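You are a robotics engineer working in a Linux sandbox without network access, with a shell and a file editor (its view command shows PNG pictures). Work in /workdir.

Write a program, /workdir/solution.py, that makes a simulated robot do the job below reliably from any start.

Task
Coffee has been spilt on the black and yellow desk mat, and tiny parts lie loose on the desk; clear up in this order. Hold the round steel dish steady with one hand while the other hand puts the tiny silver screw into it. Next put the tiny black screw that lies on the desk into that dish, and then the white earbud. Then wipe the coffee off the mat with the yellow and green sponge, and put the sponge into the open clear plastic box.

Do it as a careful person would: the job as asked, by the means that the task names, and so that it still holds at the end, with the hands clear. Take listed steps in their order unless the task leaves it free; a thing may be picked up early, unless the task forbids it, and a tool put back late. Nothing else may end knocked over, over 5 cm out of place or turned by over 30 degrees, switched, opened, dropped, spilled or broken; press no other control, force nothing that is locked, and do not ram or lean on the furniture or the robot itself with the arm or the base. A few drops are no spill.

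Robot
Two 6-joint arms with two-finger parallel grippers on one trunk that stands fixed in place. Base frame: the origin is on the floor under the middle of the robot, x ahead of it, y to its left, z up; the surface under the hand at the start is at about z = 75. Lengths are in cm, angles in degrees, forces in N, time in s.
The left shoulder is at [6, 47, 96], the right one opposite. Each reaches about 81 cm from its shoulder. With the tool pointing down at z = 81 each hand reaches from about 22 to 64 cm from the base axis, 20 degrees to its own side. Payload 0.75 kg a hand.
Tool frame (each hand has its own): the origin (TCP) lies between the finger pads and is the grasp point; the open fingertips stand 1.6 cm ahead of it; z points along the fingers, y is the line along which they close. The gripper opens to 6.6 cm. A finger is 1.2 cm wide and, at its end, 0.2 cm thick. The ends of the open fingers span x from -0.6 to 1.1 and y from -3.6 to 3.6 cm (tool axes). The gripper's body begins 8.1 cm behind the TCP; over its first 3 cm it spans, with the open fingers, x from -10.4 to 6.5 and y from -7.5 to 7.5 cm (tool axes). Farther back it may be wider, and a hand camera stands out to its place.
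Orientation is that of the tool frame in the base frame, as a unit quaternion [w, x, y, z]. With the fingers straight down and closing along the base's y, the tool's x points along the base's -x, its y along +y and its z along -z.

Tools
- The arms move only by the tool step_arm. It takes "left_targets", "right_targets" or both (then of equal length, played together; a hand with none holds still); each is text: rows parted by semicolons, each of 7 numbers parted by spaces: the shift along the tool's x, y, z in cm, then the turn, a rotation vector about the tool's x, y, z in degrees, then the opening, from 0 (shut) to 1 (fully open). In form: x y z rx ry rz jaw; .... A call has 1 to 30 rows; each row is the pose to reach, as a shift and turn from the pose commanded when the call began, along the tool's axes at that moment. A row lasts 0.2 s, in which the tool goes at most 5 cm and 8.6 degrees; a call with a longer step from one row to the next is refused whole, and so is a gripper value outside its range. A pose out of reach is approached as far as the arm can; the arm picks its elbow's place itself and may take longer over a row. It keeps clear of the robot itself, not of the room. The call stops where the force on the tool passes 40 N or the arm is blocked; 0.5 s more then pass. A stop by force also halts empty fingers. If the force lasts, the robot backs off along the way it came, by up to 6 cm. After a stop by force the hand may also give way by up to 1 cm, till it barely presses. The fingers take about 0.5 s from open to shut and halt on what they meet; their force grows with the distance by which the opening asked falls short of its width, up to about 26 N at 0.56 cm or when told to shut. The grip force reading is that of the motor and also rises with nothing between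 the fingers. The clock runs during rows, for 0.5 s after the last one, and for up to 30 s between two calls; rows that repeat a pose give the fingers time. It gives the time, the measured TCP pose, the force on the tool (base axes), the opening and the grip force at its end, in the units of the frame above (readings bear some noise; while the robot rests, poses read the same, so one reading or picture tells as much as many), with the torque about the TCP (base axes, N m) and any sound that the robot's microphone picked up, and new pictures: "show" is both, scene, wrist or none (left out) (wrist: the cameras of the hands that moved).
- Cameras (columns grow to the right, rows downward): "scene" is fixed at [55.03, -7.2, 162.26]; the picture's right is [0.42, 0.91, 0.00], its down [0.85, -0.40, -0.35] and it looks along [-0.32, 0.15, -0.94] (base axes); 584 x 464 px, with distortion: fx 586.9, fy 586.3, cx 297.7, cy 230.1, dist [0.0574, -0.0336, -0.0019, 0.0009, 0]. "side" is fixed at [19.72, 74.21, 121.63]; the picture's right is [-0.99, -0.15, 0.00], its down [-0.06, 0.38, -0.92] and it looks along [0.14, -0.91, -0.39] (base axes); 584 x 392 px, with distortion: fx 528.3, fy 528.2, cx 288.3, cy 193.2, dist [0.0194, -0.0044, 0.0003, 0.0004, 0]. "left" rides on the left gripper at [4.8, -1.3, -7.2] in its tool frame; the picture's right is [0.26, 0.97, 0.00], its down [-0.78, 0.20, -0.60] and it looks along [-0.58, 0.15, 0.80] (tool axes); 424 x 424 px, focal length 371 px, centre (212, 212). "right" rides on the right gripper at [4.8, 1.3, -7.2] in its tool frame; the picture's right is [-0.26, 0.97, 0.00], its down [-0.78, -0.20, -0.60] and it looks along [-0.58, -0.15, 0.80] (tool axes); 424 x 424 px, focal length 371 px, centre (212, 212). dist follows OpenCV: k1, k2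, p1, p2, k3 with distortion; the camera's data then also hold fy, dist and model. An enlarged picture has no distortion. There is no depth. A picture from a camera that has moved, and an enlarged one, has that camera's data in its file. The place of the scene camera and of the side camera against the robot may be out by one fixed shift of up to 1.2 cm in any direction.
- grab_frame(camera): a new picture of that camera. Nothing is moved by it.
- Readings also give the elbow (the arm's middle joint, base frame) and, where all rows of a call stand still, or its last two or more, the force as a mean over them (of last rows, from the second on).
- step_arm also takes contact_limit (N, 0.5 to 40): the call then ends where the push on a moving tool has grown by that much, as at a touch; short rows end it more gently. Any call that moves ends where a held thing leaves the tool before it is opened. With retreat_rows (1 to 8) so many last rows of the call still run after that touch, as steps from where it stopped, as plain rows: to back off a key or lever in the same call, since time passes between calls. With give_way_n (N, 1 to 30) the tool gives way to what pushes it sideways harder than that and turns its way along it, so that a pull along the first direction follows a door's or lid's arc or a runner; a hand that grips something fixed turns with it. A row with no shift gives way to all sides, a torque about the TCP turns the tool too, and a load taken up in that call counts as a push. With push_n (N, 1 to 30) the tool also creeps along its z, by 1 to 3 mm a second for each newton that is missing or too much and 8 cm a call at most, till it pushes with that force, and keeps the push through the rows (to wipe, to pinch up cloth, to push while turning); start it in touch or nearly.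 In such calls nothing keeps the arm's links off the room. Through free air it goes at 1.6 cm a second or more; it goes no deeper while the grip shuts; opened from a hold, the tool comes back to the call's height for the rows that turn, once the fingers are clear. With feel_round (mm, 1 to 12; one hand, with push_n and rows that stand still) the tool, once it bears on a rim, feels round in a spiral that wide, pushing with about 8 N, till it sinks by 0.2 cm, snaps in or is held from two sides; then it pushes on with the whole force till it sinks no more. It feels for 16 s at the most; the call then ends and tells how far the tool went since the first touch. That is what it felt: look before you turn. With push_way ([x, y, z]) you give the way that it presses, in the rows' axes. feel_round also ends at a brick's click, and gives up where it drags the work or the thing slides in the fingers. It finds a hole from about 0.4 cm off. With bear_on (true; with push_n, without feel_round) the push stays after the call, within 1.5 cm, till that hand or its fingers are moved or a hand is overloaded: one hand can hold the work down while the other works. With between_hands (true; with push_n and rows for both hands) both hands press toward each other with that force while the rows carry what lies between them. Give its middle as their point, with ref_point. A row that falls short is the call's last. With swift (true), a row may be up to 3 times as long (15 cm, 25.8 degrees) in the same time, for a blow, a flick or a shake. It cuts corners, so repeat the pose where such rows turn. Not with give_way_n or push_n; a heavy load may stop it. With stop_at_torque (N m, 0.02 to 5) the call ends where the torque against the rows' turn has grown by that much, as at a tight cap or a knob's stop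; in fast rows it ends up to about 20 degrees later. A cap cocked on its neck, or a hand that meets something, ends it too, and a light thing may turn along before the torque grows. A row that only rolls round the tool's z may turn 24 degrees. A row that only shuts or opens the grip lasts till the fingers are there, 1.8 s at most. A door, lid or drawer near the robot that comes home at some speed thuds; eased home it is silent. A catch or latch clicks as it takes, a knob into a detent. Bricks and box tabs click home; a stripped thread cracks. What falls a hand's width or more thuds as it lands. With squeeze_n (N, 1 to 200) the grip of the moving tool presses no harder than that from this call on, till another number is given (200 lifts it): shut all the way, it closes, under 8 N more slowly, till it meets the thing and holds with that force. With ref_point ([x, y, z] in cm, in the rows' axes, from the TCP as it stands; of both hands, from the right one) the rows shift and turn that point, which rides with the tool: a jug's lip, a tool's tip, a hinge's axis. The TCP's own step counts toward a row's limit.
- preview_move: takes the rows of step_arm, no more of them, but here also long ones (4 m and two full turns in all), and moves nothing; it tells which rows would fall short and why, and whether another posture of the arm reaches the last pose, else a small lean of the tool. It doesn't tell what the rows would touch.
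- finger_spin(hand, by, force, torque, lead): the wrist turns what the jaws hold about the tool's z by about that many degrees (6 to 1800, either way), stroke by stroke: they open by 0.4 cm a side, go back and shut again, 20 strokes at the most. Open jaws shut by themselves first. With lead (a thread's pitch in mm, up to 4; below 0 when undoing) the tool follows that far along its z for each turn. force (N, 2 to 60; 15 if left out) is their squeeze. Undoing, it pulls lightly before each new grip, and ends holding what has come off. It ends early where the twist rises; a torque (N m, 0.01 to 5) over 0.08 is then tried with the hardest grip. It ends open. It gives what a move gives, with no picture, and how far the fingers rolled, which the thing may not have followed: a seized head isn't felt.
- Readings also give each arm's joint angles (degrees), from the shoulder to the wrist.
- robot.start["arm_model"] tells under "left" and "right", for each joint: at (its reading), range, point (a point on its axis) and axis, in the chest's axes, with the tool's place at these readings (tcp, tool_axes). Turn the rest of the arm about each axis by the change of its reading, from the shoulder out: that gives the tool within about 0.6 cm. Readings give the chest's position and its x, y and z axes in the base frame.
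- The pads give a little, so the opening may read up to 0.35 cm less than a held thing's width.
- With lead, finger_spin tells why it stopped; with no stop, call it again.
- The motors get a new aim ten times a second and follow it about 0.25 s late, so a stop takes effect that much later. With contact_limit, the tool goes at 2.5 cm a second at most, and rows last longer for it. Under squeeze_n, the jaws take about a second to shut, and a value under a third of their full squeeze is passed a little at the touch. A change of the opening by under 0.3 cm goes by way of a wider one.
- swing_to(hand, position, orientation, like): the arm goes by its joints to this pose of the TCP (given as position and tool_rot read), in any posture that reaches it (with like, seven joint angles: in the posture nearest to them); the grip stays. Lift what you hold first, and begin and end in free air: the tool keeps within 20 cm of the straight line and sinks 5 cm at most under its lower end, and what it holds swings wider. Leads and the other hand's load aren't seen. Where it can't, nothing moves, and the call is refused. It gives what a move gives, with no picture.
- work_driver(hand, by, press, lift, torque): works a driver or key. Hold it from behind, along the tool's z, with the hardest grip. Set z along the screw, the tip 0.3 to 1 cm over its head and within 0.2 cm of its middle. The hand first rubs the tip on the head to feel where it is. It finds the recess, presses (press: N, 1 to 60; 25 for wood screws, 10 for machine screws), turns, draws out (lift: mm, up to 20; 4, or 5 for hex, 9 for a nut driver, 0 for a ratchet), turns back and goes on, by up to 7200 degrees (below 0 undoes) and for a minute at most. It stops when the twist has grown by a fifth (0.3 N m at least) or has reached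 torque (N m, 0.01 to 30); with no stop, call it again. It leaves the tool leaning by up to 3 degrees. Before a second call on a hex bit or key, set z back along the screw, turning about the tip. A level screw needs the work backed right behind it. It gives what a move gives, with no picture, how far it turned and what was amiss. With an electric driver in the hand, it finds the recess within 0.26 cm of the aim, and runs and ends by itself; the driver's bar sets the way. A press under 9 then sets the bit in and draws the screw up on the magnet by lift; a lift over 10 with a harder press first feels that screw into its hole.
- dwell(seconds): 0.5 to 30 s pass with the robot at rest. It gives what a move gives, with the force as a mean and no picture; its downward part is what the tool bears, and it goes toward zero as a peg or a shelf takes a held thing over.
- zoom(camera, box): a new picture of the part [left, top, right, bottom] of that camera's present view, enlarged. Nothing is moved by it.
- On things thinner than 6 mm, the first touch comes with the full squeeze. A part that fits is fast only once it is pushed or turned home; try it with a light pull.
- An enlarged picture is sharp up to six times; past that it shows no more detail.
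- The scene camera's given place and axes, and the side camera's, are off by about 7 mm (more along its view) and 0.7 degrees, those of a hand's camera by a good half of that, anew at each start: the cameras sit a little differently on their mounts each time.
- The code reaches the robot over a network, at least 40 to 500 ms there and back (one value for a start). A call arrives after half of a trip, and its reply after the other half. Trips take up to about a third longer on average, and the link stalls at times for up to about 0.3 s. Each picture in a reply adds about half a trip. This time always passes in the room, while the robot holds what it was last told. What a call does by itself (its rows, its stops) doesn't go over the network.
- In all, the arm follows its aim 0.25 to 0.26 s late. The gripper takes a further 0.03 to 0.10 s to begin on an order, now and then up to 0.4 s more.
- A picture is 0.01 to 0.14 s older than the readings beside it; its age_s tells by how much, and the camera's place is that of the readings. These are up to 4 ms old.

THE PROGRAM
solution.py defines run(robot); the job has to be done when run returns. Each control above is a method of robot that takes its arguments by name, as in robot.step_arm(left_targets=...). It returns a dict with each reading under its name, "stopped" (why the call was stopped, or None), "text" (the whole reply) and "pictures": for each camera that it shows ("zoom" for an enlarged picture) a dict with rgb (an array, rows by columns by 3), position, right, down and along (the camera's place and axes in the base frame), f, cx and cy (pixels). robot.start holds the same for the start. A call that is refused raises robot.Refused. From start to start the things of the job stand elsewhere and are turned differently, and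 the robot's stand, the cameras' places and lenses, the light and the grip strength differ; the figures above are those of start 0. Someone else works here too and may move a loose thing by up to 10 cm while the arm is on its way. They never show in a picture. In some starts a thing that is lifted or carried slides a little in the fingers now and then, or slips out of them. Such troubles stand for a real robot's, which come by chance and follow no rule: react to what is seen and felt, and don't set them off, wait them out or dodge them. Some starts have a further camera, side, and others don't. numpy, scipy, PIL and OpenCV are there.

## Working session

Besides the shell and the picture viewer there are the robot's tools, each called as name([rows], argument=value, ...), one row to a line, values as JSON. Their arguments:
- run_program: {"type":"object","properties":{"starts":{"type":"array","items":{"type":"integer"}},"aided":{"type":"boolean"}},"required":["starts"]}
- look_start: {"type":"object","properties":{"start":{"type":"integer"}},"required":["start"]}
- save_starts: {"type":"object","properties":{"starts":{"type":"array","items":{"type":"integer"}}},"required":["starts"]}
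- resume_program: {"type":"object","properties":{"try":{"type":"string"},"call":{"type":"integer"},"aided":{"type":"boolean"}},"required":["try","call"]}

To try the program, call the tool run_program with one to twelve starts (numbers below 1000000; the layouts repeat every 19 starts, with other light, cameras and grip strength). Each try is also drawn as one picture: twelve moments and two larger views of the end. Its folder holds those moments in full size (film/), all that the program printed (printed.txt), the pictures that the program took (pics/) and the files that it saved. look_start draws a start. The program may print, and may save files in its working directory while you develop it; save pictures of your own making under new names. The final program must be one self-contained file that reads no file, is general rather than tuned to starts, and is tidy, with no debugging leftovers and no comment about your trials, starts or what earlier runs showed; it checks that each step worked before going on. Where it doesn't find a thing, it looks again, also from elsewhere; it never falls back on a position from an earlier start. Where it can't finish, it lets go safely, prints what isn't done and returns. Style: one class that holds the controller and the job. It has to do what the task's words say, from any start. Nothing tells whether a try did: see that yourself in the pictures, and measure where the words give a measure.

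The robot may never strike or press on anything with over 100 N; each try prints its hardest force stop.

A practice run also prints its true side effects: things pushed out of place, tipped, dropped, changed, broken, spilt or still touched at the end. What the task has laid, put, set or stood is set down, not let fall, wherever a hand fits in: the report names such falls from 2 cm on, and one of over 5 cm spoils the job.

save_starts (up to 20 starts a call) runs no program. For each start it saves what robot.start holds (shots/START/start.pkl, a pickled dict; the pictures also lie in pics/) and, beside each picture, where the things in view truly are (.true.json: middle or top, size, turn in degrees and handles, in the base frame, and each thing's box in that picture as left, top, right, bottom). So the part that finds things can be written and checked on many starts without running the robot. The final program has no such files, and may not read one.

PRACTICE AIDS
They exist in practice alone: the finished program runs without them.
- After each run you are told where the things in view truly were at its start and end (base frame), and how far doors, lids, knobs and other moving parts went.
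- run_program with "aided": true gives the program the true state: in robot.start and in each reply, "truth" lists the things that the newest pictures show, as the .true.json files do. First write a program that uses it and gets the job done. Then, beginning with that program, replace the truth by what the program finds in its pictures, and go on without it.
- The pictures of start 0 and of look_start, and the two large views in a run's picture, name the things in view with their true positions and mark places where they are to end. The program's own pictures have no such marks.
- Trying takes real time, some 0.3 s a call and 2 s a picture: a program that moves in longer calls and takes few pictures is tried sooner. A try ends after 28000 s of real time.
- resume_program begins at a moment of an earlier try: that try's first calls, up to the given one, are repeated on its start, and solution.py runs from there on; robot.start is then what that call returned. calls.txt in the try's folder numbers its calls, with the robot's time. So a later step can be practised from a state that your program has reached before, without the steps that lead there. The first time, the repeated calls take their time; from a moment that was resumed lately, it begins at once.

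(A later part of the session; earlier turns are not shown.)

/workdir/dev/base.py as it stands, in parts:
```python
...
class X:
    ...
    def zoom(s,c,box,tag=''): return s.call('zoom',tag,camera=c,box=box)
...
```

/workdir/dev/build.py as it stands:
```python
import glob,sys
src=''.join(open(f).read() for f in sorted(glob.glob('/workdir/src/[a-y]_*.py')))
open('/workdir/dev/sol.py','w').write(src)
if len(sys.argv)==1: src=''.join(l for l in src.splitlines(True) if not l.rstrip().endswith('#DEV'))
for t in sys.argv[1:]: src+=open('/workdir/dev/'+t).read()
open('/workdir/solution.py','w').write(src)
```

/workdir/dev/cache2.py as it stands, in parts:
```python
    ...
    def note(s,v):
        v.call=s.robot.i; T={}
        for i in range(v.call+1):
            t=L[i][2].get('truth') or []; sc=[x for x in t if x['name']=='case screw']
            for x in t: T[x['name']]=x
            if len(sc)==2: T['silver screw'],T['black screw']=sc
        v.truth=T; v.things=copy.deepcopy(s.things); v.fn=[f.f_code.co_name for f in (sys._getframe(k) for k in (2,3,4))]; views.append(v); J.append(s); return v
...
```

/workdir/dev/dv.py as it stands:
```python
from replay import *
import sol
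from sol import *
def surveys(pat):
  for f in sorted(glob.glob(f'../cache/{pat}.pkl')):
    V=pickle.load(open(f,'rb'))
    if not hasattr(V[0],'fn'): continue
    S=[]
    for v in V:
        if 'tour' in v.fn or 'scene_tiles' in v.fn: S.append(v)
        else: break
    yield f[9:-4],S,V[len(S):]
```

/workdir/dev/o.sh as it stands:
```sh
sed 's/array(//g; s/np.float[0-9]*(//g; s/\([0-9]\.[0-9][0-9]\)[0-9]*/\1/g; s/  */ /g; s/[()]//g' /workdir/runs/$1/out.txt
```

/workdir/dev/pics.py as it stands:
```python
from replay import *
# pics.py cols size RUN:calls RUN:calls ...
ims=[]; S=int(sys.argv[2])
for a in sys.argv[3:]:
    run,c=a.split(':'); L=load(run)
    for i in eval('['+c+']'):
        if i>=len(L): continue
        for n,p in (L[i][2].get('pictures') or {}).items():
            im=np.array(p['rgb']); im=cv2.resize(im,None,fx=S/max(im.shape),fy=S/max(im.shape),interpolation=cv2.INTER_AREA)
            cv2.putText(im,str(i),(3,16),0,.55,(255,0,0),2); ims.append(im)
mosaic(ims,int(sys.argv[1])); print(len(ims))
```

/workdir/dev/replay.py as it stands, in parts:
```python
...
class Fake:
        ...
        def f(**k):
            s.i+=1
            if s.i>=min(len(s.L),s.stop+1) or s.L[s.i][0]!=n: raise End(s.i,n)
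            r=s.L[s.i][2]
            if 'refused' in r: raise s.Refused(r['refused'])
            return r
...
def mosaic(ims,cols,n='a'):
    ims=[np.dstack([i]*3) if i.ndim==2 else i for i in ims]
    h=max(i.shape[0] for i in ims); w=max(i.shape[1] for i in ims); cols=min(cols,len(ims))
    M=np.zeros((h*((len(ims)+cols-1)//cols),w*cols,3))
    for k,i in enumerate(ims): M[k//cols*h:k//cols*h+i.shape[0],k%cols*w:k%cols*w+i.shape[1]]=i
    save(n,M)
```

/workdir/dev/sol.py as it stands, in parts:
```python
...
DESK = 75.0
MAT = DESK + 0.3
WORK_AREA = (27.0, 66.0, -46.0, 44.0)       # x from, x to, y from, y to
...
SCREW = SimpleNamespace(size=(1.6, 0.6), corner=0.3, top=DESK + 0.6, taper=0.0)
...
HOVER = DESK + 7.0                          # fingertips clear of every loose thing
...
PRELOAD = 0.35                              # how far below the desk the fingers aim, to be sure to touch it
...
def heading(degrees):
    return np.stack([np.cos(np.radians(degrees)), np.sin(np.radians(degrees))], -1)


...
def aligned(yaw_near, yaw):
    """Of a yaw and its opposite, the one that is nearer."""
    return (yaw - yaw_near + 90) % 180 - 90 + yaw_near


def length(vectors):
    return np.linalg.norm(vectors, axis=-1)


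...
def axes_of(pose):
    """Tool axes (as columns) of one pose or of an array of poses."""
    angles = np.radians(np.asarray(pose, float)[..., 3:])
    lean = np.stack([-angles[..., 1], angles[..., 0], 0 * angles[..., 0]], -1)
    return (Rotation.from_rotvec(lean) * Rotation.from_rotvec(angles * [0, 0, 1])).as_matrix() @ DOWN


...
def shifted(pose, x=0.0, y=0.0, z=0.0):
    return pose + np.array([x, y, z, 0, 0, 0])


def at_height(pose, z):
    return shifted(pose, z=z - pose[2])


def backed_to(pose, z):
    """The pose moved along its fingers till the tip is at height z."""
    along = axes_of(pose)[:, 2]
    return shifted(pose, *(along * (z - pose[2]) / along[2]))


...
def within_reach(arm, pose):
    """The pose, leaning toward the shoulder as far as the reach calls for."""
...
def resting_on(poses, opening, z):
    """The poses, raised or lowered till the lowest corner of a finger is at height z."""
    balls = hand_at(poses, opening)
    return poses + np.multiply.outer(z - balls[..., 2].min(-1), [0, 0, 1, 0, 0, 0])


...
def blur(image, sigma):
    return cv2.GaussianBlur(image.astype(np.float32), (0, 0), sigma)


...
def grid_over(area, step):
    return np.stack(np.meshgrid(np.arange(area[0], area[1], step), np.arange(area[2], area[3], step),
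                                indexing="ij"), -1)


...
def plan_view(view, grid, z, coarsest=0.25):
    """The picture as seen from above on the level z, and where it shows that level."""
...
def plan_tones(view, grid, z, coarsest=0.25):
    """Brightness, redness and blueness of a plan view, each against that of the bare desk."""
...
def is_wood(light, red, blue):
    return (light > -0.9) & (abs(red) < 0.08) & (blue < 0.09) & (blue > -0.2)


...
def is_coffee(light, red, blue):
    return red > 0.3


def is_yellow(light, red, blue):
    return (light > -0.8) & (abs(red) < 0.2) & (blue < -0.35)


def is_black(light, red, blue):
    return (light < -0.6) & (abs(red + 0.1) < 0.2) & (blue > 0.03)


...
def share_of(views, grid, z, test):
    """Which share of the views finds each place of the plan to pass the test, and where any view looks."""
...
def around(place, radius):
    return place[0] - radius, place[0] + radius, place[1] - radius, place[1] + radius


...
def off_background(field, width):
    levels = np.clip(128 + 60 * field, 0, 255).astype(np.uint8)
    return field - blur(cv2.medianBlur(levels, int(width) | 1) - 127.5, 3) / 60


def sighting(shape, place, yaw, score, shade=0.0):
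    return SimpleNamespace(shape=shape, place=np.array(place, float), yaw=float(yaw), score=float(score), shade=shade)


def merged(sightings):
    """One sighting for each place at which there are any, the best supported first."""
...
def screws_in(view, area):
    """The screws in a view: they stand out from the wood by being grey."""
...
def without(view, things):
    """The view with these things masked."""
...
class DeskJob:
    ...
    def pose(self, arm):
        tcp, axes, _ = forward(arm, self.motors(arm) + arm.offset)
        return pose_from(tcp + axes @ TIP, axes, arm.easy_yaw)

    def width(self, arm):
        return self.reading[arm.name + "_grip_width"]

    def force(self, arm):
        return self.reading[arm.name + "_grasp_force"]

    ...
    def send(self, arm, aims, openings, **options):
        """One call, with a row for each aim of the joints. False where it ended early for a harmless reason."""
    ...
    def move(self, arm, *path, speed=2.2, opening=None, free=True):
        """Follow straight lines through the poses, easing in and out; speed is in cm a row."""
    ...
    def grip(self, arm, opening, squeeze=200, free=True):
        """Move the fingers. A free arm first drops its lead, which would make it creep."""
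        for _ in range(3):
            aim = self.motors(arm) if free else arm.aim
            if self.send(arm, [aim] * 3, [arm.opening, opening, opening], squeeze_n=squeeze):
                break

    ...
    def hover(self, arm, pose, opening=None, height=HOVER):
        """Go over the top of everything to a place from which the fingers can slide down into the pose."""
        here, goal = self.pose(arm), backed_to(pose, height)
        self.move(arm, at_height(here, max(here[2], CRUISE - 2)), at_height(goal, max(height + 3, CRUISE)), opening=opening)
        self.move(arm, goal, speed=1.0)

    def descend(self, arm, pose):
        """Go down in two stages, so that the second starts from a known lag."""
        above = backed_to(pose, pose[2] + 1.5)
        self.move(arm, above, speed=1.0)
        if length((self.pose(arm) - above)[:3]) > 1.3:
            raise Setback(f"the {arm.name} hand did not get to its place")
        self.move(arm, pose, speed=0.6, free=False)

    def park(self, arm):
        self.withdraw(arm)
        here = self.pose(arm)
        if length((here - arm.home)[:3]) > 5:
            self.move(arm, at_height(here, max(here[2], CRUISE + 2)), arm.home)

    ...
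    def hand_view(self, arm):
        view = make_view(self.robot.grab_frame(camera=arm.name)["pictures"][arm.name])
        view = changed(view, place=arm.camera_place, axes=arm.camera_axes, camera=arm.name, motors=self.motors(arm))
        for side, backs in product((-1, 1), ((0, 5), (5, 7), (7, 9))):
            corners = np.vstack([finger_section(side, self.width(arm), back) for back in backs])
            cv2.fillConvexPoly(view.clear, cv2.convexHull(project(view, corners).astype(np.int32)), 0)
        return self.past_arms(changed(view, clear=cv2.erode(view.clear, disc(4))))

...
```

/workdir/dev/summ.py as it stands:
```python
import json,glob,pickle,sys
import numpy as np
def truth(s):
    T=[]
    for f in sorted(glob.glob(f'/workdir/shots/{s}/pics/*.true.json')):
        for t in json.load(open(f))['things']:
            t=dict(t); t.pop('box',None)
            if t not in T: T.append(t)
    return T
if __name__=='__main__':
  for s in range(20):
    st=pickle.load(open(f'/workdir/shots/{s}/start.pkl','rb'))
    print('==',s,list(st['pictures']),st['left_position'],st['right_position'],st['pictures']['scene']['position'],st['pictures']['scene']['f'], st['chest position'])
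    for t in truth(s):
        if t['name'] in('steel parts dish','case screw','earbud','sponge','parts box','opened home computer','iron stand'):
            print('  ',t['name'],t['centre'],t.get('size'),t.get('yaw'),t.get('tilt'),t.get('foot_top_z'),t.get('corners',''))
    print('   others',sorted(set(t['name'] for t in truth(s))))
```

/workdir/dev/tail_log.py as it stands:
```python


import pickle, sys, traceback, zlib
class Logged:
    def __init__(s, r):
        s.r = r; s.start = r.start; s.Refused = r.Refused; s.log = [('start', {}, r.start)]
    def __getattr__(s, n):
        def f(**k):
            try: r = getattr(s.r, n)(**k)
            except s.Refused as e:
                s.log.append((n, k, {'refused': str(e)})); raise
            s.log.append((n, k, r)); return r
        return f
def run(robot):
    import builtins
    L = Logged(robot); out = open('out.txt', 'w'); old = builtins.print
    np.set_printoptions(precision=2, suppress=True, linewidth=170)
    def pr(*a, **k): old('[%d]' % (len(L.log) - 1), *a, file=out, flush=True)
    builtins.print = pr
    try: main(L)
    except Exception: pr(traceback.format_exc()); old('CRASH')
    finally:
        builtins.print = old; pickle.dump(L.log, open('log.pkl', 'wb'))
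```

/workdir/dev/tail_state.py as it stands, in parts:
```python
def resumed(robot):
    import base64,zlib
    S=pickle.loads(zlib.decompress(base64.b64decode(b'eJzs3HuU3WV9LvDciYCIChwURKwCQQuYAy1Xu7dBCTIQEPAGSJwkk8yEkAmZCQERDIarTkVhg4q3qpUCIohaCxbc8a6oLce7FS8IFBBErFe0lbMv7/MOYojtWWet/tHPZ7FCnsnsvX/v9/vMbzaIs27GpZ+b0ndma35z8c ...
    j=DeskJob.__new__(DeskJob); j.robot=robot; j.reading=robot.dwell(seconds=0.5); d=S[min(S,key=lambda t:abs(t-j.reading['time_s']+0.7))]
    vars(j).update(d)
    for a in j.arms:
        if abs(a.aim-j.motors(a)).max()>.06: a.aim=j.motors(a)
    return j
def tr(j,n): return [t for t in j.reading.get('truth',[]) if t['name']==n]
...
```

```bash
cd /workdir/dev; cat > tail_x5.py <<'E'
def main(robot):
    j=resumed(robot); a=j.left; home=np.array([41.,-32.]); rng=np.random.default_rng(2)
    def near(p): return min(tr(j,'case screw'),key=lambda t:length(t['centre'][:2]-np.array(p[:2])))
    for o in (1.68,1.36,1.04,.72):
        t0=j.reading['time_s']; j.send(a,[a.aim],[o]); print(o,j.width(a),j.force(a),j.reading['time_s']-t0,near([31,-4]))
    j.grip(a,0.,free=False); print(j.width(a),near([31,-4]))
    p=j.pose(a); j.move(a,backed_to(p,78)); j.grip(j.right,2.6); j.right.hold=None; j.park(j.right)
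    p=within_reach(a,shifted(p,x=1.5,y=-8)); j.move(a,backed_to(p,78)); j.descend(a,p); j.grip(a,2.0); j.park(a)
    a=j.right
    def put():
        p=np.r_[home,DESK+.3,0,0,rng.uniform(10,80)]; j.move(a,at_height(j.pose(a),max(j.pose(a)[2],78)),at_height(p,max(j.pose(a)[2],78))); j.descend(a,shifted(p,z=-.2)); j.grip(a,2.0)
    def trial(at,pitch,err,mode):
        j.move(a,np.r_[at,HOVER,0,0,45]); T=near(at); yaw=aligned(45,T['yaw']); h=T['yaw']+180
        j.move(a,np.r_[T['centre'][:2],HOVER,0,0,yaw],opening=2.0)
        s=screws_in(j.hand_view(a),around(T['centre'],4))
        if not s: print('unseen',T); s=[sighting(SCREW,np.add(T['centre'][:2],[.2,0]),h,1)]
        s=s[0]; p=np.r_[s.place+.5*heading(s.yaw)+err*heading(yaw+90),DESK+.3,pitch*heading(yaw),yaw]
        u=a.shoulder[:2]-p[:2]; p[:2]+=.2*u/length(u)
        p[:3]+=.3*axes_of(p)[:,2]; p=resting_on(p,2.0,DESK)
        j.descend(a,shifted(p,z=-PRELOAD)); t0=j.reading['time_s']
        def rel():
            N=near(at); d=np.array(N['centre'][:2])-T['centre'][:2]; return 'ax%.1f lat%.1f dy%.0f t%d'%(d@heading(s.yaw),d@heading(yaw+90),(N['yaw']-T['yaw']+180)%360-180,N['tilt']-T['tilt'])
        o=''
        if mode=='old': j.move(a,resting_on(p,.6,DESK-PRELOAD),opening=.9,free=False); o=rel(); j.grip(a,0.,free=False)
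        if mode=='ramp': j.send(a,[a.aim]*21,list(np.linspace(2,0,21)),squeeze_n=200)
        if mode=='fast': j.grip(a,0.,free=False)
        t1=j.reading['time_s']-t0; w=j.width(a); o+=' | '+rel(); j.move(a,shifted(p,z=3),speed=1)
        print(mode,pitch,err,'fwd' if heading(yaw)@heading(s.yaw)>0 else 'rear',w,j.width(a),'t%.1f'%t1,o)
        if j.width(a)>.06: put()
    j.hover(a,np.r_[33,-13,DESK,0,0,45]); trial(np.array([33,-13]),0,0,'ramp')
    for pitch,err,mode in product((-16,0,16),(-.5,-.25,.25,.5),('old','ramp','fast')):
      try: trial(home,pitch,err,mode)
      except Setback as e: print('setback',str(e)[:60]); j.grip(a,2.0)
E
python3 build.py tail_log.py tail_state.py tail_x5.py
```

```text
(no output)
```

resume_program(try="025_start118", call=73, aided=true)

```text
start 118: the program ran to its end; ended at 207 s after 23 calls; force stops 0; side effects: case screw was dropped, not set down; sponge was laid on the spill, not wiped over it; case screw was let fall 69 cm into its place; picture: runs/027_start118/film.png
truly, at the start (base frame, cm): steel parts dish middle [41.0, -4.0, 77.1], turned -90.0 degrees; case screw middle [31.3, -4.7, 75.3], turned -169.0 degrees; parts dish top [41.0, -4.0, 76.4], turned -90.0 degrees; case screw middle [32.7, 6.2, 75.3], turned -137.0 degrees; earbud middle [53.4, -20.7, 76.1], turned -121.0 degrees; sponge middle [38.1, 13.4, 76.6]; screw tub top [50.0, 11.0, 75.4], turned -90.0 degrees; parts box middle [50.0, 11.0, 78.0], turned -90.0 degrees; soldering iron middle [62.2, -7.8, 78.8], turned -90.0 degrees; circuit board middle [60.6, -23.2, 76.0], turned -86.0 degrees; iron stand middle [62.2, -8.3, 77.3], turned -90.0 degrees; circuit board middle [60.6, -32.2, 76.0], turned -114.0 degrees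; video adapter cover middle [34.3, 42.9, 77.6], turned -37.0 degrees; soldering station switch middle [68.7, 4.6, 82.0], turned to -0.0 degrees (shut 0.0, open 44.0); circuit board middle [68.4, -24.6, 76.0], turned -59.0 degrees; solder wick middle [59.4, -38.6, 75.4], turned -115.0 degrees
truly, at the end (base frame, cm): steel parts dish middle [41.4, -4.0, 77.1], turned -93.0 degrees; case screw middle [19.3, -10.5, 4.8], turned -72.0 degrees; parts dish top [41.4, -4.0, 76.4], turned -93.0 degrees; case screw middle [32.7, 6.2, 75.3], turned -137.0 degrees; earbud middle [53.4, -20.7, 76.1], turned -121.0 degrees; sponge middle [38.1, 13.4, 76.6]; screw tub top [50.0, 11.0, 75.4], turned -90.0 degrees; video adapter cover middle [34.3, 42.9, 77.6], turned -37.0 degrees; opened home computer middle [45.3, 51.0, 78.9], turned -37.0 degrees; parts box middle [50.0, 11.0, 78.0], turned -90.0 degrees; desk mat middle [49.9, 65.0, 75.1], turned -90.0 degrees; soldering iron middle [62.2, -7.8, 78.8], turned -90.0 degrees; iron stand middle [62.2, -8.3, 77.3], turned -90.0 degrees; circuit board middle [60.6, -23.2, 76.0], turned -86.0 degrees
truly, parts that move: soldering station switch turns from 0 (shut) to 44 (open) degrees: -0 at the start, -0 to -0 on the way, -0 at the end; temperature dial turns from 0 (shut) to 270 (open) degrees: 0 at the start, 0 to 0 on the way, 0 at the end
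CRASH
```

```bash
cd /workdir/dev; sh o.sh 027_start118 | cut -c1-150
```

```text
[2] 1.68 1.76 2.9 1.30 {'name': 'case screw', 'centre': [31.3, -4.7, 75.3], 'size': [1.6, 0.6, 0.6], 'yaw': -169.0, 'tilt': 15, 'foot_top_z': [74.9, 7
[3] 1.36 1.47 3.7 1.19 {'name': 'case screw', 'centre': [31.3, -4.7, 75.3], 'size': [1.6, 0.6, 0.6], 'yaw': -169.0, 'tilt': 15, 'foot_top_z': [74.9, 7
[4] 1.04 1.19 3.2 1.0 {'name': 'case screw', 'centre': [31.3, -4.7, 75.3], 'size': [1.6, 0.6, 0.6], 'yaw': -169.0, 'tilt': 15, 'foot_top_z': [74.9, 75
[5] 0.72 0.75 2.2 1.5 {'name': 'case screw', 'centre': [32.7, 6.2, 75.3], 'size': [1.6, 0.6, 0.6], 'yaw': -137.0, 'tilt': 1, 'foot_top_z': [75.0, 75.7
[6] 0.0 {'name': 'case screw', 'centre': [32.7, 6.2, 75.3], 'size': [1.6, 0.6, 0.6], 'yaw': -137.0, 'tilt': 1, 'foot_top_z': [75.0, 75.7]}
[22] unseen {'name': 'case screw', 'centre': [19.4, -10.5, 4.8], 'size': [1.6, 0.6, 0.6], 'yaw': -72.0, 'tilt': 133, 'foot_top_z': [4.2, 5.4]}
[23] Traceback most recent call last:
 File "solution.py", line 1404, in run
 try: mainL
 ~~~~^^^
 File "solution.py", line 1452, in main
 j.hovera,np.r_[33,-13,DESK,0,0,45]; trialnp.[33,-13],0,0,'ramp'
 ~~~~~^^^^^^^^^^^^^^^^^^^^^^^^^^^^^^^
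 File "solution.py", line 1442, in trial
 j.descenda,shiftedp,z=-PRELOAD; t0=j.reading['time_s']
 ~~~~~~~~~^^^^^^^^^^^^^^^^^^^^^^^^^
 File "solution.py", line 832, in descend
 raise Setbackf"the {arm.name} hand did not get to its place"
<run_path>.Setback: the right hand did not get to its place
```

```bash
cd /workdir/dev; cat > g2.py <<'E'
from dv import *
ims=[]
for n,S,R in surveys('02*'):
  for k,v in enumerate(R):
    if 'pick_up' in v.fn and v.place[2]<86:
        tiles=[t for t in S if t.camera=='scene']; c=v.place+v.axes[:,2]*(DESK-v.place[2])/v.axes[2,2]
        im=v.rgb[100:215,150:290]; im=cv2.resize(im,None,fx=1.8,fy=1.8,interpolation=cv2.INTER_CUBIC); cv2.putText(im,n[9:],(2,14),0,.5,(255,0,0),1); ims.append(im)
mosaic(ims,6)
E
python3 g2.py
```

```text
(no output)
```

View /workdir/view/a.png

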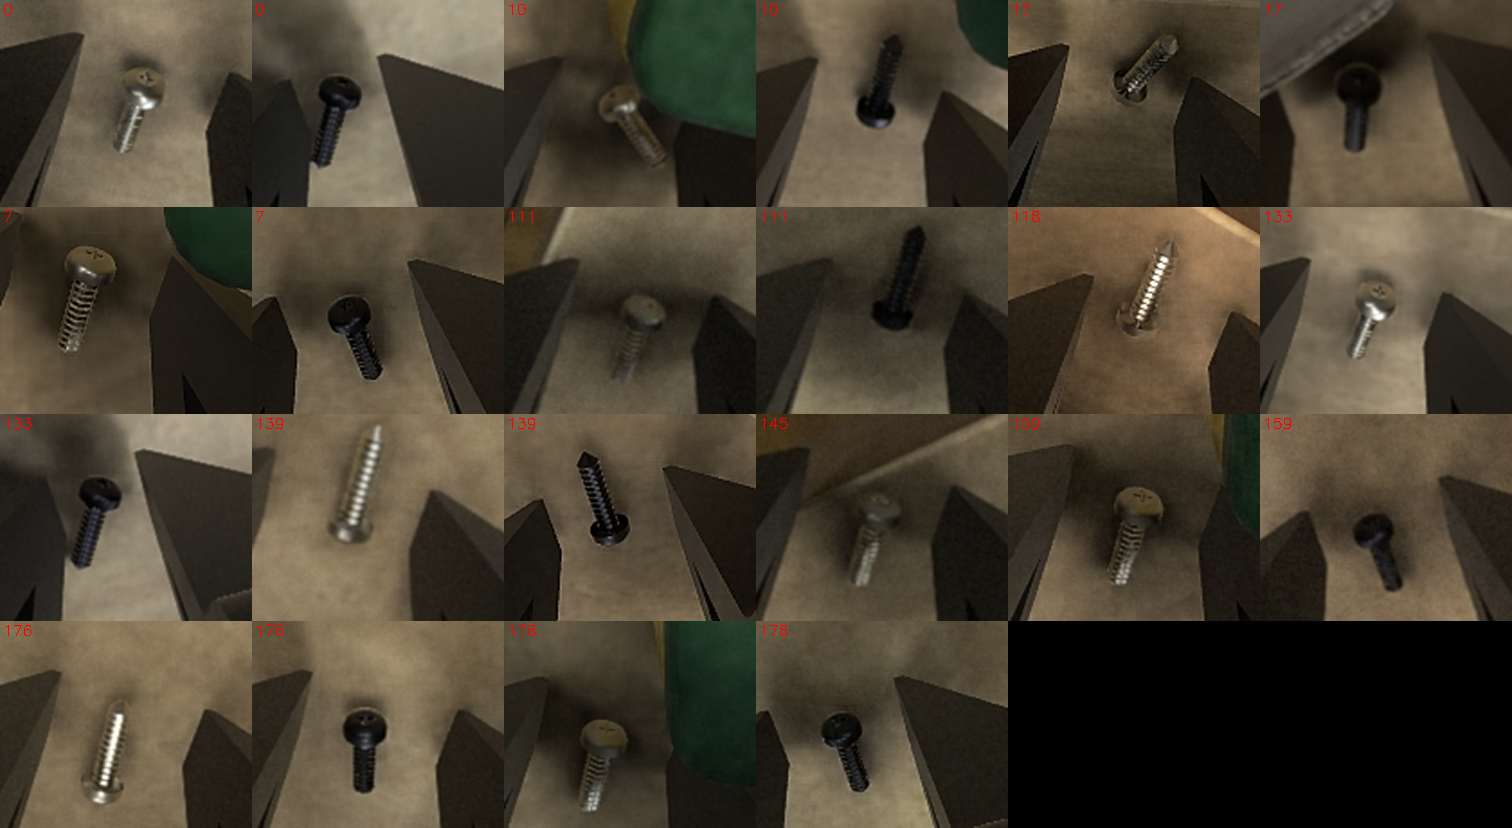

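```bash
cd /workdir/dev; cat > tail_x6.py <<'E'
def main(robot):
    j=resumed(robot); a=j.left
    def near(p): return min(tr(j,'case screw'),key=lambda t:length(t['centre'][:2]-np.array(p[:2])))
    for o in np.arange(1.15,.5,-.06):
        t0=j.reading['time_s']; R=[1.6,1.6]+list(np.linspace(1.6,o,14)); j.send(a,[a.aim]*len(R),R); T=near([31,-4]); print(o,j.width(a),j.force(a),j.reading['time_s']-t0,T['centre'],T['yaw'],T['tilt'],j.pose(a)[:3])
        robot.zoom(camera='left',box=[160,100,280,220])
        if T['centre'][1]>0 or T['centre'][2]<70: break
E
python3 build.py tail_log.py tail_state.py tail_x6.py
```

```text
(no output)
```

resume_program(try="025_start118", call=73, aided=true)

```text
start 118: the program ran to its end; ended at 204 s after 23 calls; force stops 0; side effects: parts dish is still touched; case screw is still touched; sponge was laid on the spill, not wiped over it; picture: runs/028_start118/film.png
truly, at the start (base frame, cm): steel parts dish middle [41.0, -4.0, 77.1], turned -90.0 degrees; case screw middle [31.3, -4.7, 75.3], turned -169.0 degrees; parts dish top [41.0, -4.0, 76.4], turned -90.0 degrees; case screw middle [32.7, 6.2, 75.3], turned -137.0 degrees; earbud middle [53.4, -20.7, 76.1], turned -121.0 degrees; sponge middle [38.1, 13.4, 76.6]; screw tub top [50.0, 11.0, 75.4], turned -90.0 degrees; parts box middle [50.0, 11.0, 78.0], turned -90.0 degrees; soldering iron middle [62.2, -7.8, 78.8], turned -90.0 degrees; circuit board middle [60.6, -23.2, 76.0], turned -86.0 degrees; iron stand middle [62.2, -8.3, 77.3], turned -90.0 degrees; circuit board middle [60.6, -32.2, 76.0], turned -114.0 degrees; video adapter cover middle [34.3, 42.9, 77.6], turned -37.0 degrees; soldering station switch middle [68.7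, 4.6, 82.0], turned to -0.0 degrees (shut 0.0, open 44.0); circuit board middle [68.4, -24.6, 76.0], turned -59.0 degrees; solder wick middle [59.4, -38.6, 75.4], turned -115.0 degrees
truly, at the end (base frame, cm): steel parts dish middle [41.5, -4.1, 77.1], turned -94.0 degrees; case screw middle [31.3, -4.8, 75.3], turned -174.0 degrees; parts dish top [41.5, -4.1, 76.4], turned -94.0 degrees; case screw middle [32.7, 6.2, 75.3], turned -137.0 degrees; earbud middle [53.4, -20.7, 76.1], turned -121.0 degrees; sponge middle [38.1, 13.4, 76.6]; screw tub top [50.0, 11.0, 75.4], turned -90.0 degrees; iron stand middle [62.2, -8.3, 77.3], turned -90.0 degrees; soldering iron middle [62.2, -7.8, 78.8], turned -90.0 degrees; circuit board middle [60.6, -23.2, 76.0], turned -86.0 degrees; parts box middle [50.0, 11.0, 78.0], turned -90.0 degrees; circuit board middle [60.6, -32.2, 76.0], turned -114.0 degrees; circuit board middle [68.4, -24.6, 76.0], turned -59.0 degrees; soldering station switch middle [68.7, 4.6, 82.0], turned to -0.0 degrees (shut 0.0, open 44.0); temperature dial middle [68.8, 6.6, 78.1], turned to 0.0 degrees (shut 0.0, open 270.0); brass wool pot middle [73.0, -2.5, 76.7], turned -90.0 degrees
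truly, parts that move: soldering station switch turns from 0 (shut) to 44 (open) degrees: -0 at the start, -0 to -0 on the way, -0 at the end; temperature dial turns from 0 (shut) to 270 (open) degrees: 0 at the start, 0 to 0 on the way, 0 at the end
```

```bash
cd /workdir/dev; sh o.sh 028_start118 | cut -c1-150; python3 pics.py 6 240 '028_start118:*range(1,40)'
```

```text
[2] 1.15 1.26 3.0 4.0 [31.3, -4.7, 75.3] -169.0 15 [32.15 -4.4 75.25]
[4] 1.08 1.06 1.3 4.40 [31.3, -4.7, 75.3] -169.0 15 [32.3 -4.74 75.26]
[6] 1.02 1.02 0.1 4.29 [31.3, -4.9, 75.3] -173.0 15 [32.3 -4.82 75.27]
[8] 0.96 1.05 0.1 4.10 [31.3, -4.9, 75.3] -173.0 15 [32.31 -4.86 75.27]
[10] 0.90 1.0 0.0 4.39 [31.3, -4.9, 75.3] -173.0 15 [32.3 -4.85 75.27]
[12] 0.84 0.92 0.0 4.10 [31.3, -4.9, 75.3] -173.0 15 [32.38 -4.89 75.25]
[14] 0.78 0.94 2.4 4.19 [31.3, -4.9, 75.3] -174.0 12 [32.33 -4.73 75.24]
[16] 0.72 0.7 0.1 4.59 [31.3, -4.9, 75.3] -174.0 15 [32.32 -4.9 75.26]
[18] 0.66 0.81 0.0 4.09 [31.3, -4.9, 75.3] -174.0 15 [32.33 -4.93 75.26]
[20] 0.60 0.69 0.1 4.80 [31.3, -5.0, 75.3] -175.0 15 [32.34 -4.92 75.26]
[22] 0.54 0.58 3.0 4.5 [31.3, -4.8, 75.3] -174.0 15 [32.36 -4.79 75.26]
11
```

View /workdir/view/a.png

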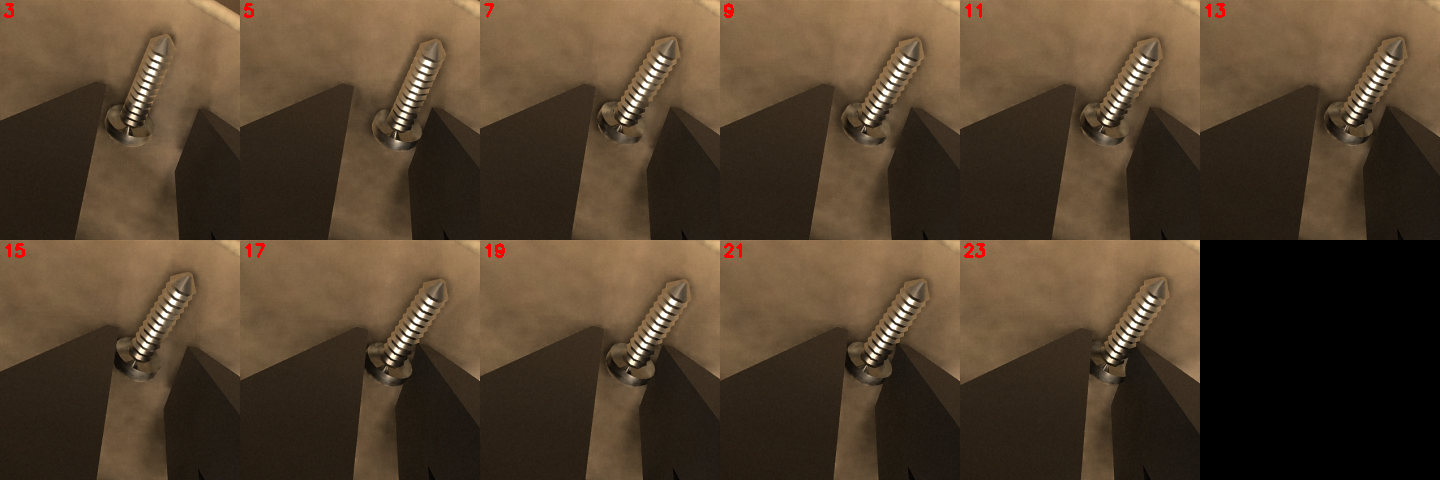

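```bash
cd /workdir/dev; python3 - <<'E'
s=open('tail_x5.py').read()
i=s.index('    for o in (1.68'); k=s.index('    j.grip(a,0.,free=False); print')
s=s[:i]+s[k:]
s=s.replace("product((-16,0,16),(-.5,-.25,.25,.5),('old','ramp','fast'))","product((-16,0,-16,16),(-.5,-.25,.25,.5),('old','ramp','fast'))")
open('tail_x5.py','w').write(s)
E
python3 build.py tail_log.py tail_state.py tail_x5.py; tail -1 ../runs/028_start118/calls.txt
```

```text
96 204.1 s zoom
```

resume_program(try="028_start118", call=95, aided=true)

```text
start 118: the program ran to its end; ended at 1320 s after 564 calls; force stops 11, the hardest at 42 N; side effects: case screw on the floor; sponge was laid on the spill, not wiped over it; picture: runs/029_start118/film.png
truly, at the start (base frame, cm): steel parts dish middle [41.0, -4.0, 77.1], turned -90.0 degrees; case screw middle [31.3, -4.7, 75.3], turned -169.0 degrees; parts dish top [41.0, -4.0, 76.4], turned -90.0 degrees; case screw middle [32.7, 6.2, 75.3], turned -137.0 degrees; earbud middle [53.4, -20.7, 76.1], turned -121.0 degrees; sponge middle [38.1, 13.4, 76.6]; screw tub top [50.0, 11.0, 75.4], turned -90.0 degrees; parts box middle [50.0, 11.0, 78.0], turned -90.0 degrees; soldering iron middle [62.2, -7.8, 78.8], turned -90.0 degrees; circuit board middle [60.6, -23.2, 76.0], turned -86.0 degrees; iron stand middle [62.2, -8.3, 77.3], turned -90.0 degrees; circuit board middle [60.6, -32.2, 76.0], turned -114.0 degrees; video adapter cover middle [34.3, 42.9, 77.6], turned -37.0 degrees; soldering station switch middle [68.7, 4.6, 82.0], turned to -0.0 degrees (shut 0.0, open 44.0); circuit board middle [68.4, -24.6, 76.0], turned -59.0 degrees; solder wick middle [59.4, -38.6, 75.4], turned -115.0 degrees
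truly, at the end (base frame, cm): steel parts dish middle [44.0, -6.7, 77.1], turned -54.0 degrees; case screw middle [-5.8, -86.8, 0.2], turned -119.0 degrees; parts dish top [44.0, -6.7, 76.4], turned -54.0 degrees; case screw middle [41.3, -31.4, 75.2], turned 44.0 degrees; earbud middle [53.4, -20.7, 76.1], turned -121.0 degrees; sponge middle [38.1, 13.4, 76.6]; screw tub top [50.0, 11.0, 75.4], turned -90.0 degrees; circuit board middle [60.6, -32.2, 76.0], turned -114.0 degrees; solder wick middle [59.4, -38.6, 75.4], turned -115.0 degrees; memory chip middle [58.4, -43.8, 75.3], turned -66.0 degrees; circuit board middle [60.6, -23.2, 76.0], turned -86.0 degrees; memory chip middle [57.9, -48.9, 75.3], turned -102.0 degrees; memory chip middle [62.2, -46.2, 75.3], turned -128.0 degrees; video adapter cover middle [34.3, 42.9, 77.6], turned -37.0 degrees; circuit board middle [68.4, -24.6, 76.0], turned -59.0 degrees; memory chip middle [66.6, -48.4, 75.3], turned -27.0 degrees
truly, parts that move: soldering station switch turns from 0 (shut) to 44 (open) degrees: -0 at the start, -0 to -0 on the way, -0 at the end; temperature dial turns from 0 (shut) to 270 (open) degrees: 0 at the start, 0 to 0 on the way, 0 at the end
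```

```bash
cd /workdir/dev; sh o.sh 029_start118 | cut -c1-110
```

```text
[2] 0.46 {'name': 'case screw', 'centre': [31.3, -4.9, 75.3], 'size': [1.6, 0.6, 0.6], 'yaw': -169.0, 'tilt': 
[22] ramp 0 0 fwd 0.48 0.49 t5.0 | ax0.2 lat0.1 dy-1 t0
[35] old -16 -0.5 fwd 0.49 0.49 t4.0 ax0.0 lat0.0 dy0 t0 | ax0.3 lat-0.1 dy5 t-2
[46] ramp -16 -0.5 fwd 0.48 0.48 t5.4 | ax0.3 lat-0.3 dy0 t30
[58] fast -16 -0.5 fwd 0.48 0.48 t2.7 | ax-0.1 lat-0.4 dy15 t2
[70] old -16 -0.25 fwd 0.48 0.46 t3.2 ax0.0 lat0.1 dy1 t0 | ax0.5 lat-0.0 dy1 t38
[81] ramp -16 -0.25 fwd 1.77 0.48 t1.5 | ax0.0 lat0.0 dy0 t0
[93] fast -16 -0.25 fwd 0.48 0.49 t2.4 | ax-0.0 lat0.1 dy-3 t30
[105] old -16 0.25 fwd 0.49 0.49 t3.1 ax-0.5 lat0.7 dy2 t-88 | ax-0.3 lat0.5 dy2 t-88
[116] ramp -16 0.25 fwd 0.48 0.48 t5.9 | ax0.1 lat0.1 dy14 t59
[128] fast -16 0.25 fwd 0.32 0.32 t2.2 | ax-0.0 lat0.5 dy16 t-7
[140] old -16 0.5 fwd 0.46 0.46 t3.1 ax-0.5 lat1.2 dy-28 t-145 | ax-0.4 lat0.8 dy-28 t-158
[151] ramp -16 0.5 fwd 0.65 0.48 t3.8 | ax-0.0 lat0.7 dy8 t18
[163] fast -16 0.5 fwd 0.49 0.49 t2.2 | ax-0.0 lat0.7 dy1 t-2
[175] old 0 -0.5 fwd 0.48 0.48 t3.1 ax0.0 lat0.0 dy0 t0 | ax0.0 lat-0.4 dy13 t0
[186] ramp 0 -0.5 fwd 0.48 0.48 t5.2 | ax-0.2 lat-0.4 dy13 t4
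[198] fast 0 -0.5 fwd 0.48 0.48 t2.2 | ax-0.0 lat-0.4 dy1 t3
[210] old 0 -0.25 fwd 0.48 0.49 t3.2 ax0.0 lat0.0 dy0 t0 | ax-0.3 lat0.1 dy7 t-10
[221] ramp 0 -0.25 fwd 0.48 0.48 t4.8 | ax-0.1 lat0.1 dy-1 t1
[232] fast 0 -0.25 fwd 0.49 0.48 t1.4 | ax0.0 lat0.0 dy1 t0
[244] old 0 0.25 fwd 0.0 0.0 t3.1 ax-0.6 lat0.9 dy-57 t-30 | ax12.3 lat35.0 dy5 t-103
[251] ramp 0 0.25 fwd 0.48 0.48 t6.2 | ax0.0 lat-0.3 dy10 t19
[262] fast 0 0.25 fwd 0.49 0.48 t1.4 | ax-0.1 lat0.8 dy-8 t-3
[274] old 0 0.5 fwd 0.49 0.49 t3.1 ax-0.1 lat0.6 dy7 t0 | ax-0.1 lat0.5 dy1 t0
[285] ramp 0 0.5 fwd 0.48 0.46 t5.4 | ax-0.1 lat0.9 dy-5 t5
[296] fast 0 0.5 fwd 0.49 0.48 t1.4 | ax-0.0 lat0.7 dy-14 t61
[308] old -16 -0.5 fwd 0.49 0.49 t2.3 ax0.0 lat0.0 dy0 t0 | ax-0.1 lat-0.2 dy-3 t-3
[319] ramp -16 -0.5 fwd 0.46 0.46 t5.4 | ax-0.0 lat-0.4 dy3 t23
[330] fast -16 -0.5 fwd 0.48 0.48 t1.4 | ax-0.1 lat-0.4 dy-14 t-1
[342] old -16 -0.25 fwd 0.49 0.49 t2.3 ax-0.1 lat0.2 dy5 t29 | ax-0.1 lat0.1 dy5 t61
[353] ramp -16 -0.25 fwd 1.71 0.48 t1.4 | ax0.0 lat0.0 dy0 t0
[364] fast -16 -0.25 fwd 0.48 0.48 t1.4 | ax0.3 lat-0.2 dy1 t1
[376] old -16 0.25 fwd 0.49 0.49 t3.3 ax-0.3 lat0.7 dy-16 t0 | ax-0.0 lat0.6 dy-14 t3
[387] ramp -16 0.25 fwd 0.48 0.48 t4.9 | ax0.2 lat0.3 dy2 t-3
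[398] fast -16 0.25 fwd 0.48 0.48 t1.3 | ax0.2 lat0.2 dy2 t1
[410] old -16 0.5 fwd 0.0 0.0 t3.1 ax-0.3 lat1.1 dy-57 t0 | ax-5.6 lat-1.9 dy-37 t-118
[417] ramp -16 0.5 fwd 0.48 0.48 t5.5 | ax0.2 lat0.8 dy-8 t66
[428] fast -16 0.5 fwd 0.48 0.48 t1.3 | ax-0.2 lat0.8 dy-12 t3
[440] old 16 -0.5 fwd 0.0 0.0 t3.1 ax-1.5 lat-1.3 dy136 t-29 | ax-1.5 lat-1.3 dy136 t-29
[447] ramp 16 -0.5 rear 0.48 0.48 t4.9 | ax-0.3 lat-0.6 dy-9 t-28
[458] fast 16 -0.5 rear 0.46 0.46 t1.4 | ax-0.4 lat-0.6 dy-13 t11
[470] old 16 -0.25 rear 0.46 0.46 t3.2 ax-0.0 lat-0.1 dy2 t0 | ax-0.0 lat-0.1 dy8 t-14
[481] ramp 16 -0.25 rear 0.49 0.49 t5.0 | ax-0.0 lat0.1 dy-3 t0
[492] fast 16 -0.25 rear 0.49 0.49 t1.4 | ax0.0 lat0.0 dy-3 t-9
[504] old 16 0.25 rear 0.48 0.46 t3.1 ax0.0 lat0.1 dy-2 t10 | ax-0.1 lat0.4 dy-6 t26
[515] ramp 16 0.25 rear 0.46 0.46 t4.8 | ax-0.2 lat0.2 dy-8 t112
[526] fast 16 0.25 rear 0.49 0.49 t1.4 | ax-0.2 lat0.3 dy12 t-2
[538] old 16 0.5 rear 0.46 0.46 t3.2 ax-0.0 lat0.8 dy-8 t0 | ax-0.1 lat0.7 dy-6 t6
[549] ramp 16 0.5 rear 0.49 0.49 t5.7 | ax-0.2 lat0.6 dy10 t1
[560] fast 16 0.5 rear 0.49 0.49 t1.4 | ax-0.2 lat0.8 dy11 t5
```

```bash
cd /workdir/dev; cat > d10.py <<'E'
from dv import *
ims=[]; c=np.array(eval(sys.argv[2]),float)
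for n,S,R in surveys(sys.argv[1]):
    print({v.camera:v.wood for v in S})
    for v in S:
        grid=grid_over(around(c,4),0.08); light,red,blue,seen=plan_tones(v,grid,DESK+.25,.11)
        if seen.mean()<.5: continue
        shade=off_background(light,20); odd=np.clip(off_background(blue-red,20)+.1*abs(shade),0,.3)*seen
        print(v.camera,v.call,[(s.place,round(s.score,2),round(s.shade,2)) for s in screws_in(v,around(c,4))])
        ims.append(cv2.resize(np.vstack([plan_view(v,grid,DESK+.25)[0]*seen[...,None],np.dstack([odd*800,(blur(odd,1.2)>.08)*120,is_wood(light,red,blue)*150])]).astype(np.float32),None,fx=1.8,fy=1.8))
mosaic(ims,8)
E
python3 d10.py 025_start145 '35.5,5.5'; cp ../view/a.png ../view/b.png; python3 d4.py 025_start159
```

```text
{'left': array([ 0.11, -0.24]), 'right': array([ 0.14, -0.26]), 'scene': array([ 0.12, -0.25])}
left 8 []
left 11 [(array([35.52,  7.04]), 0.69, np.float32(-0.01))]
left 14 []
left 20 [(array([35.63,  7.1 ]), 0.27, np.float32(-0.24))]
right 42 []
right 45 []
scene 57 [(array([35.79,  7.  ]), 0.69, np.float32(0.01))]
025_start159 111 [-0.28 -0.17 -0.06] [-0.08 -0.04 -0.02] [0.   0.01 0.03] 
025_start159 173 [-0.27 -0.05  0.12] [0.13 0.21 0.24] [-0.08 -0.07 -0.04]  | 1.01 1.06 seen 1.00 wood 0.99
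```

View /workdir/view/b.png

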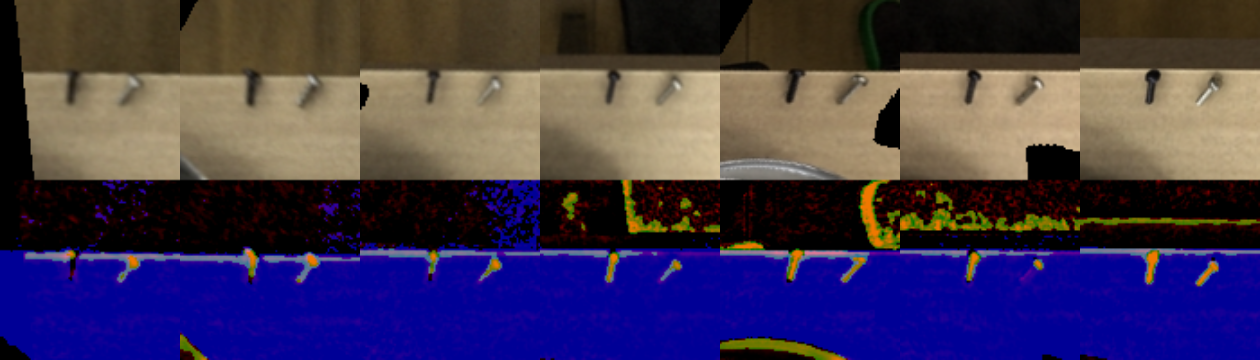

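```bash
cd /workdir/dev; cat > d11.py <<'E'
from dv import *
from summ import truth
from multiprocessing import Pool
def one(n):
  for n,S,R in surveys(n):
    th=R[0].things; S=[without(v,[th[k] for k in ('dish','box','sponge','earbud') if k in th]) for v in S]
    lay=int(n.split('start')[1])%19; T=truth(lay); off=th['dish'].place-[t for t in T if t['name']=='steel parts dish'][0]['centre'][:2]
    T=[t for t in T if t['name']=='case screw']
    M=merged([s for v in S for s in screws_in(v,WORK_AREA)]); o=f'{n} L{lay}'
    for t in T:
        m=[s for s in M if length(s.place-off-t['centre'][:2])<.8]
        o+=' | '+('%.1f sh%.2f dy%.0f'%(m[0].score,m[0].shade,(m[0].yaw-t['yaw'])%360-180) if m else 'NONE')
        H=[v for v in R if 'pick_up' in v.fn and v.camera!='scene' and v.place[2]>86 and length(v.place[:2]-t['centre'][:2])<12][:2]
        o+=' H'+str([round(max([s.score for s in screws_in(v,around(off+t['centre'][:2],5)) if length(s.place-off-t['centre'][:2])<.8],default=0),1) for v in H])
        M=[s for s in M if not any(s is x for x in m)]
    return o+' false '+' '.join('%s%.1f'%(s.place.round(),s.score) for s in M[:2])
names=[f[9:-4] for f in sorted(glob.glob(f'../cache/{sys.argv[1]}.pkl'))]
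with Pool(2) as p:
    for o in p.imap(one,names): print(o)
E
time python3 d11.py '02*'
cat > d12.py <<'E'
from dv import *
ims=[]; c=np.array(eval(sys.argv[2]),float)
for n,S,R in surveys(sys.argv[1]):
    grid=grid_over(around(c,7),0.1)
    for v in S:
        l,r,b,seen=plan_tones(v,grid,MAT)
        if seen[50:90,50:90].mean()<.3: continue
        im=plan_view(v,grid,MAT)[0]*seen[...,None]; cv2.putText(im,v.camera,(2,14),0,.5,(255,0,0),1)
        ims.append(np.vstack([im,np.dstack([is_coffee(l,r,b),is_yellow(l,r,b),is_black(l,r,b)])*200*seen[...,None]]))
    ims.append(np.dstack([share_of(S,grid,MAT,t)[0]*255 for t in (is_coffee,is_yellow,is_black)]))
mosaic(ims,10)
E
python3 d12.py 025_start145 43,31
```

```text
020_start0 L0 | 4.5 sh-0.14 dy1 H[0.6, 0] | 5.9 sh-0.94 dy-3 H[1.1, 0] false 
020_start10 L10 | 1.3 sh-0.03 dy-2 H[0.4, 0] | 5.0 sh-1.11 dy-3 H[1.0, 1.1] false [ 42. -20.]0.3
020_start17 L17 | 3.8 sh-0.19 dy1 H[0.5, 0] | 4.2 sh-1.26 dy4 H[1.0] false [ 35. -34.]0.2
020_start7 L7 | 4.2 sh-0.03 dy0 H[0.5, 0] | 4.0 sh-1.31 dy-2 H[1.0, 0.8] false [57.  4.]0.6 [34. -1.]0.2
025_start111 L16 | 2.2 sh0.03 dy1 H[0.9, 0] | 3.6 sh-1.00 dy-2 H[0, 1.0] false [ 64. -14.]0.7 [ 65. -43.]0.5
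025_start118 L4 | 1.7 sh-0.28 dy4 H[0.5] | 2.4 sh-1.38 dy1 H[] false 
025_start133 L0 | 6.2 sh-0.12 dy4 H[0.6, 0] | 6.0 sh-0.91 dy-1 H[1.1, 0] false [30.  8.]0.2
025_start139 L6 | 4.3 sh-0.11 dy2 H[0.7] | 4.1 sh-1.39 dy-0 H[1.0, 0.9] false 
025_start145 L12 | 1.7 sh-0.01 dy2 H[0.4] | NONE H[0] false [ 66. -43.]0.6
025_start159 L7 | 4.4 sh-0.07 dy-2 H[0.6, 0] | 4.0 sh-1.14 dy-2 H[1.0, 0.9] false 
025_start176 L5 | 5.0 sh-0.16 dy179 H[0.8, 0] | 3.5 sh-1.15 dy2 H[0, 0.7] false 
025_start178 L7 | 5.1 sh-0.07 dy-1 H[0.8, 0] | 5.1 sh-1.24 dy2 H[1.1, 0.8] false 
real	0m18.331s
user	0m32.111s
sys	0m2.722s
```

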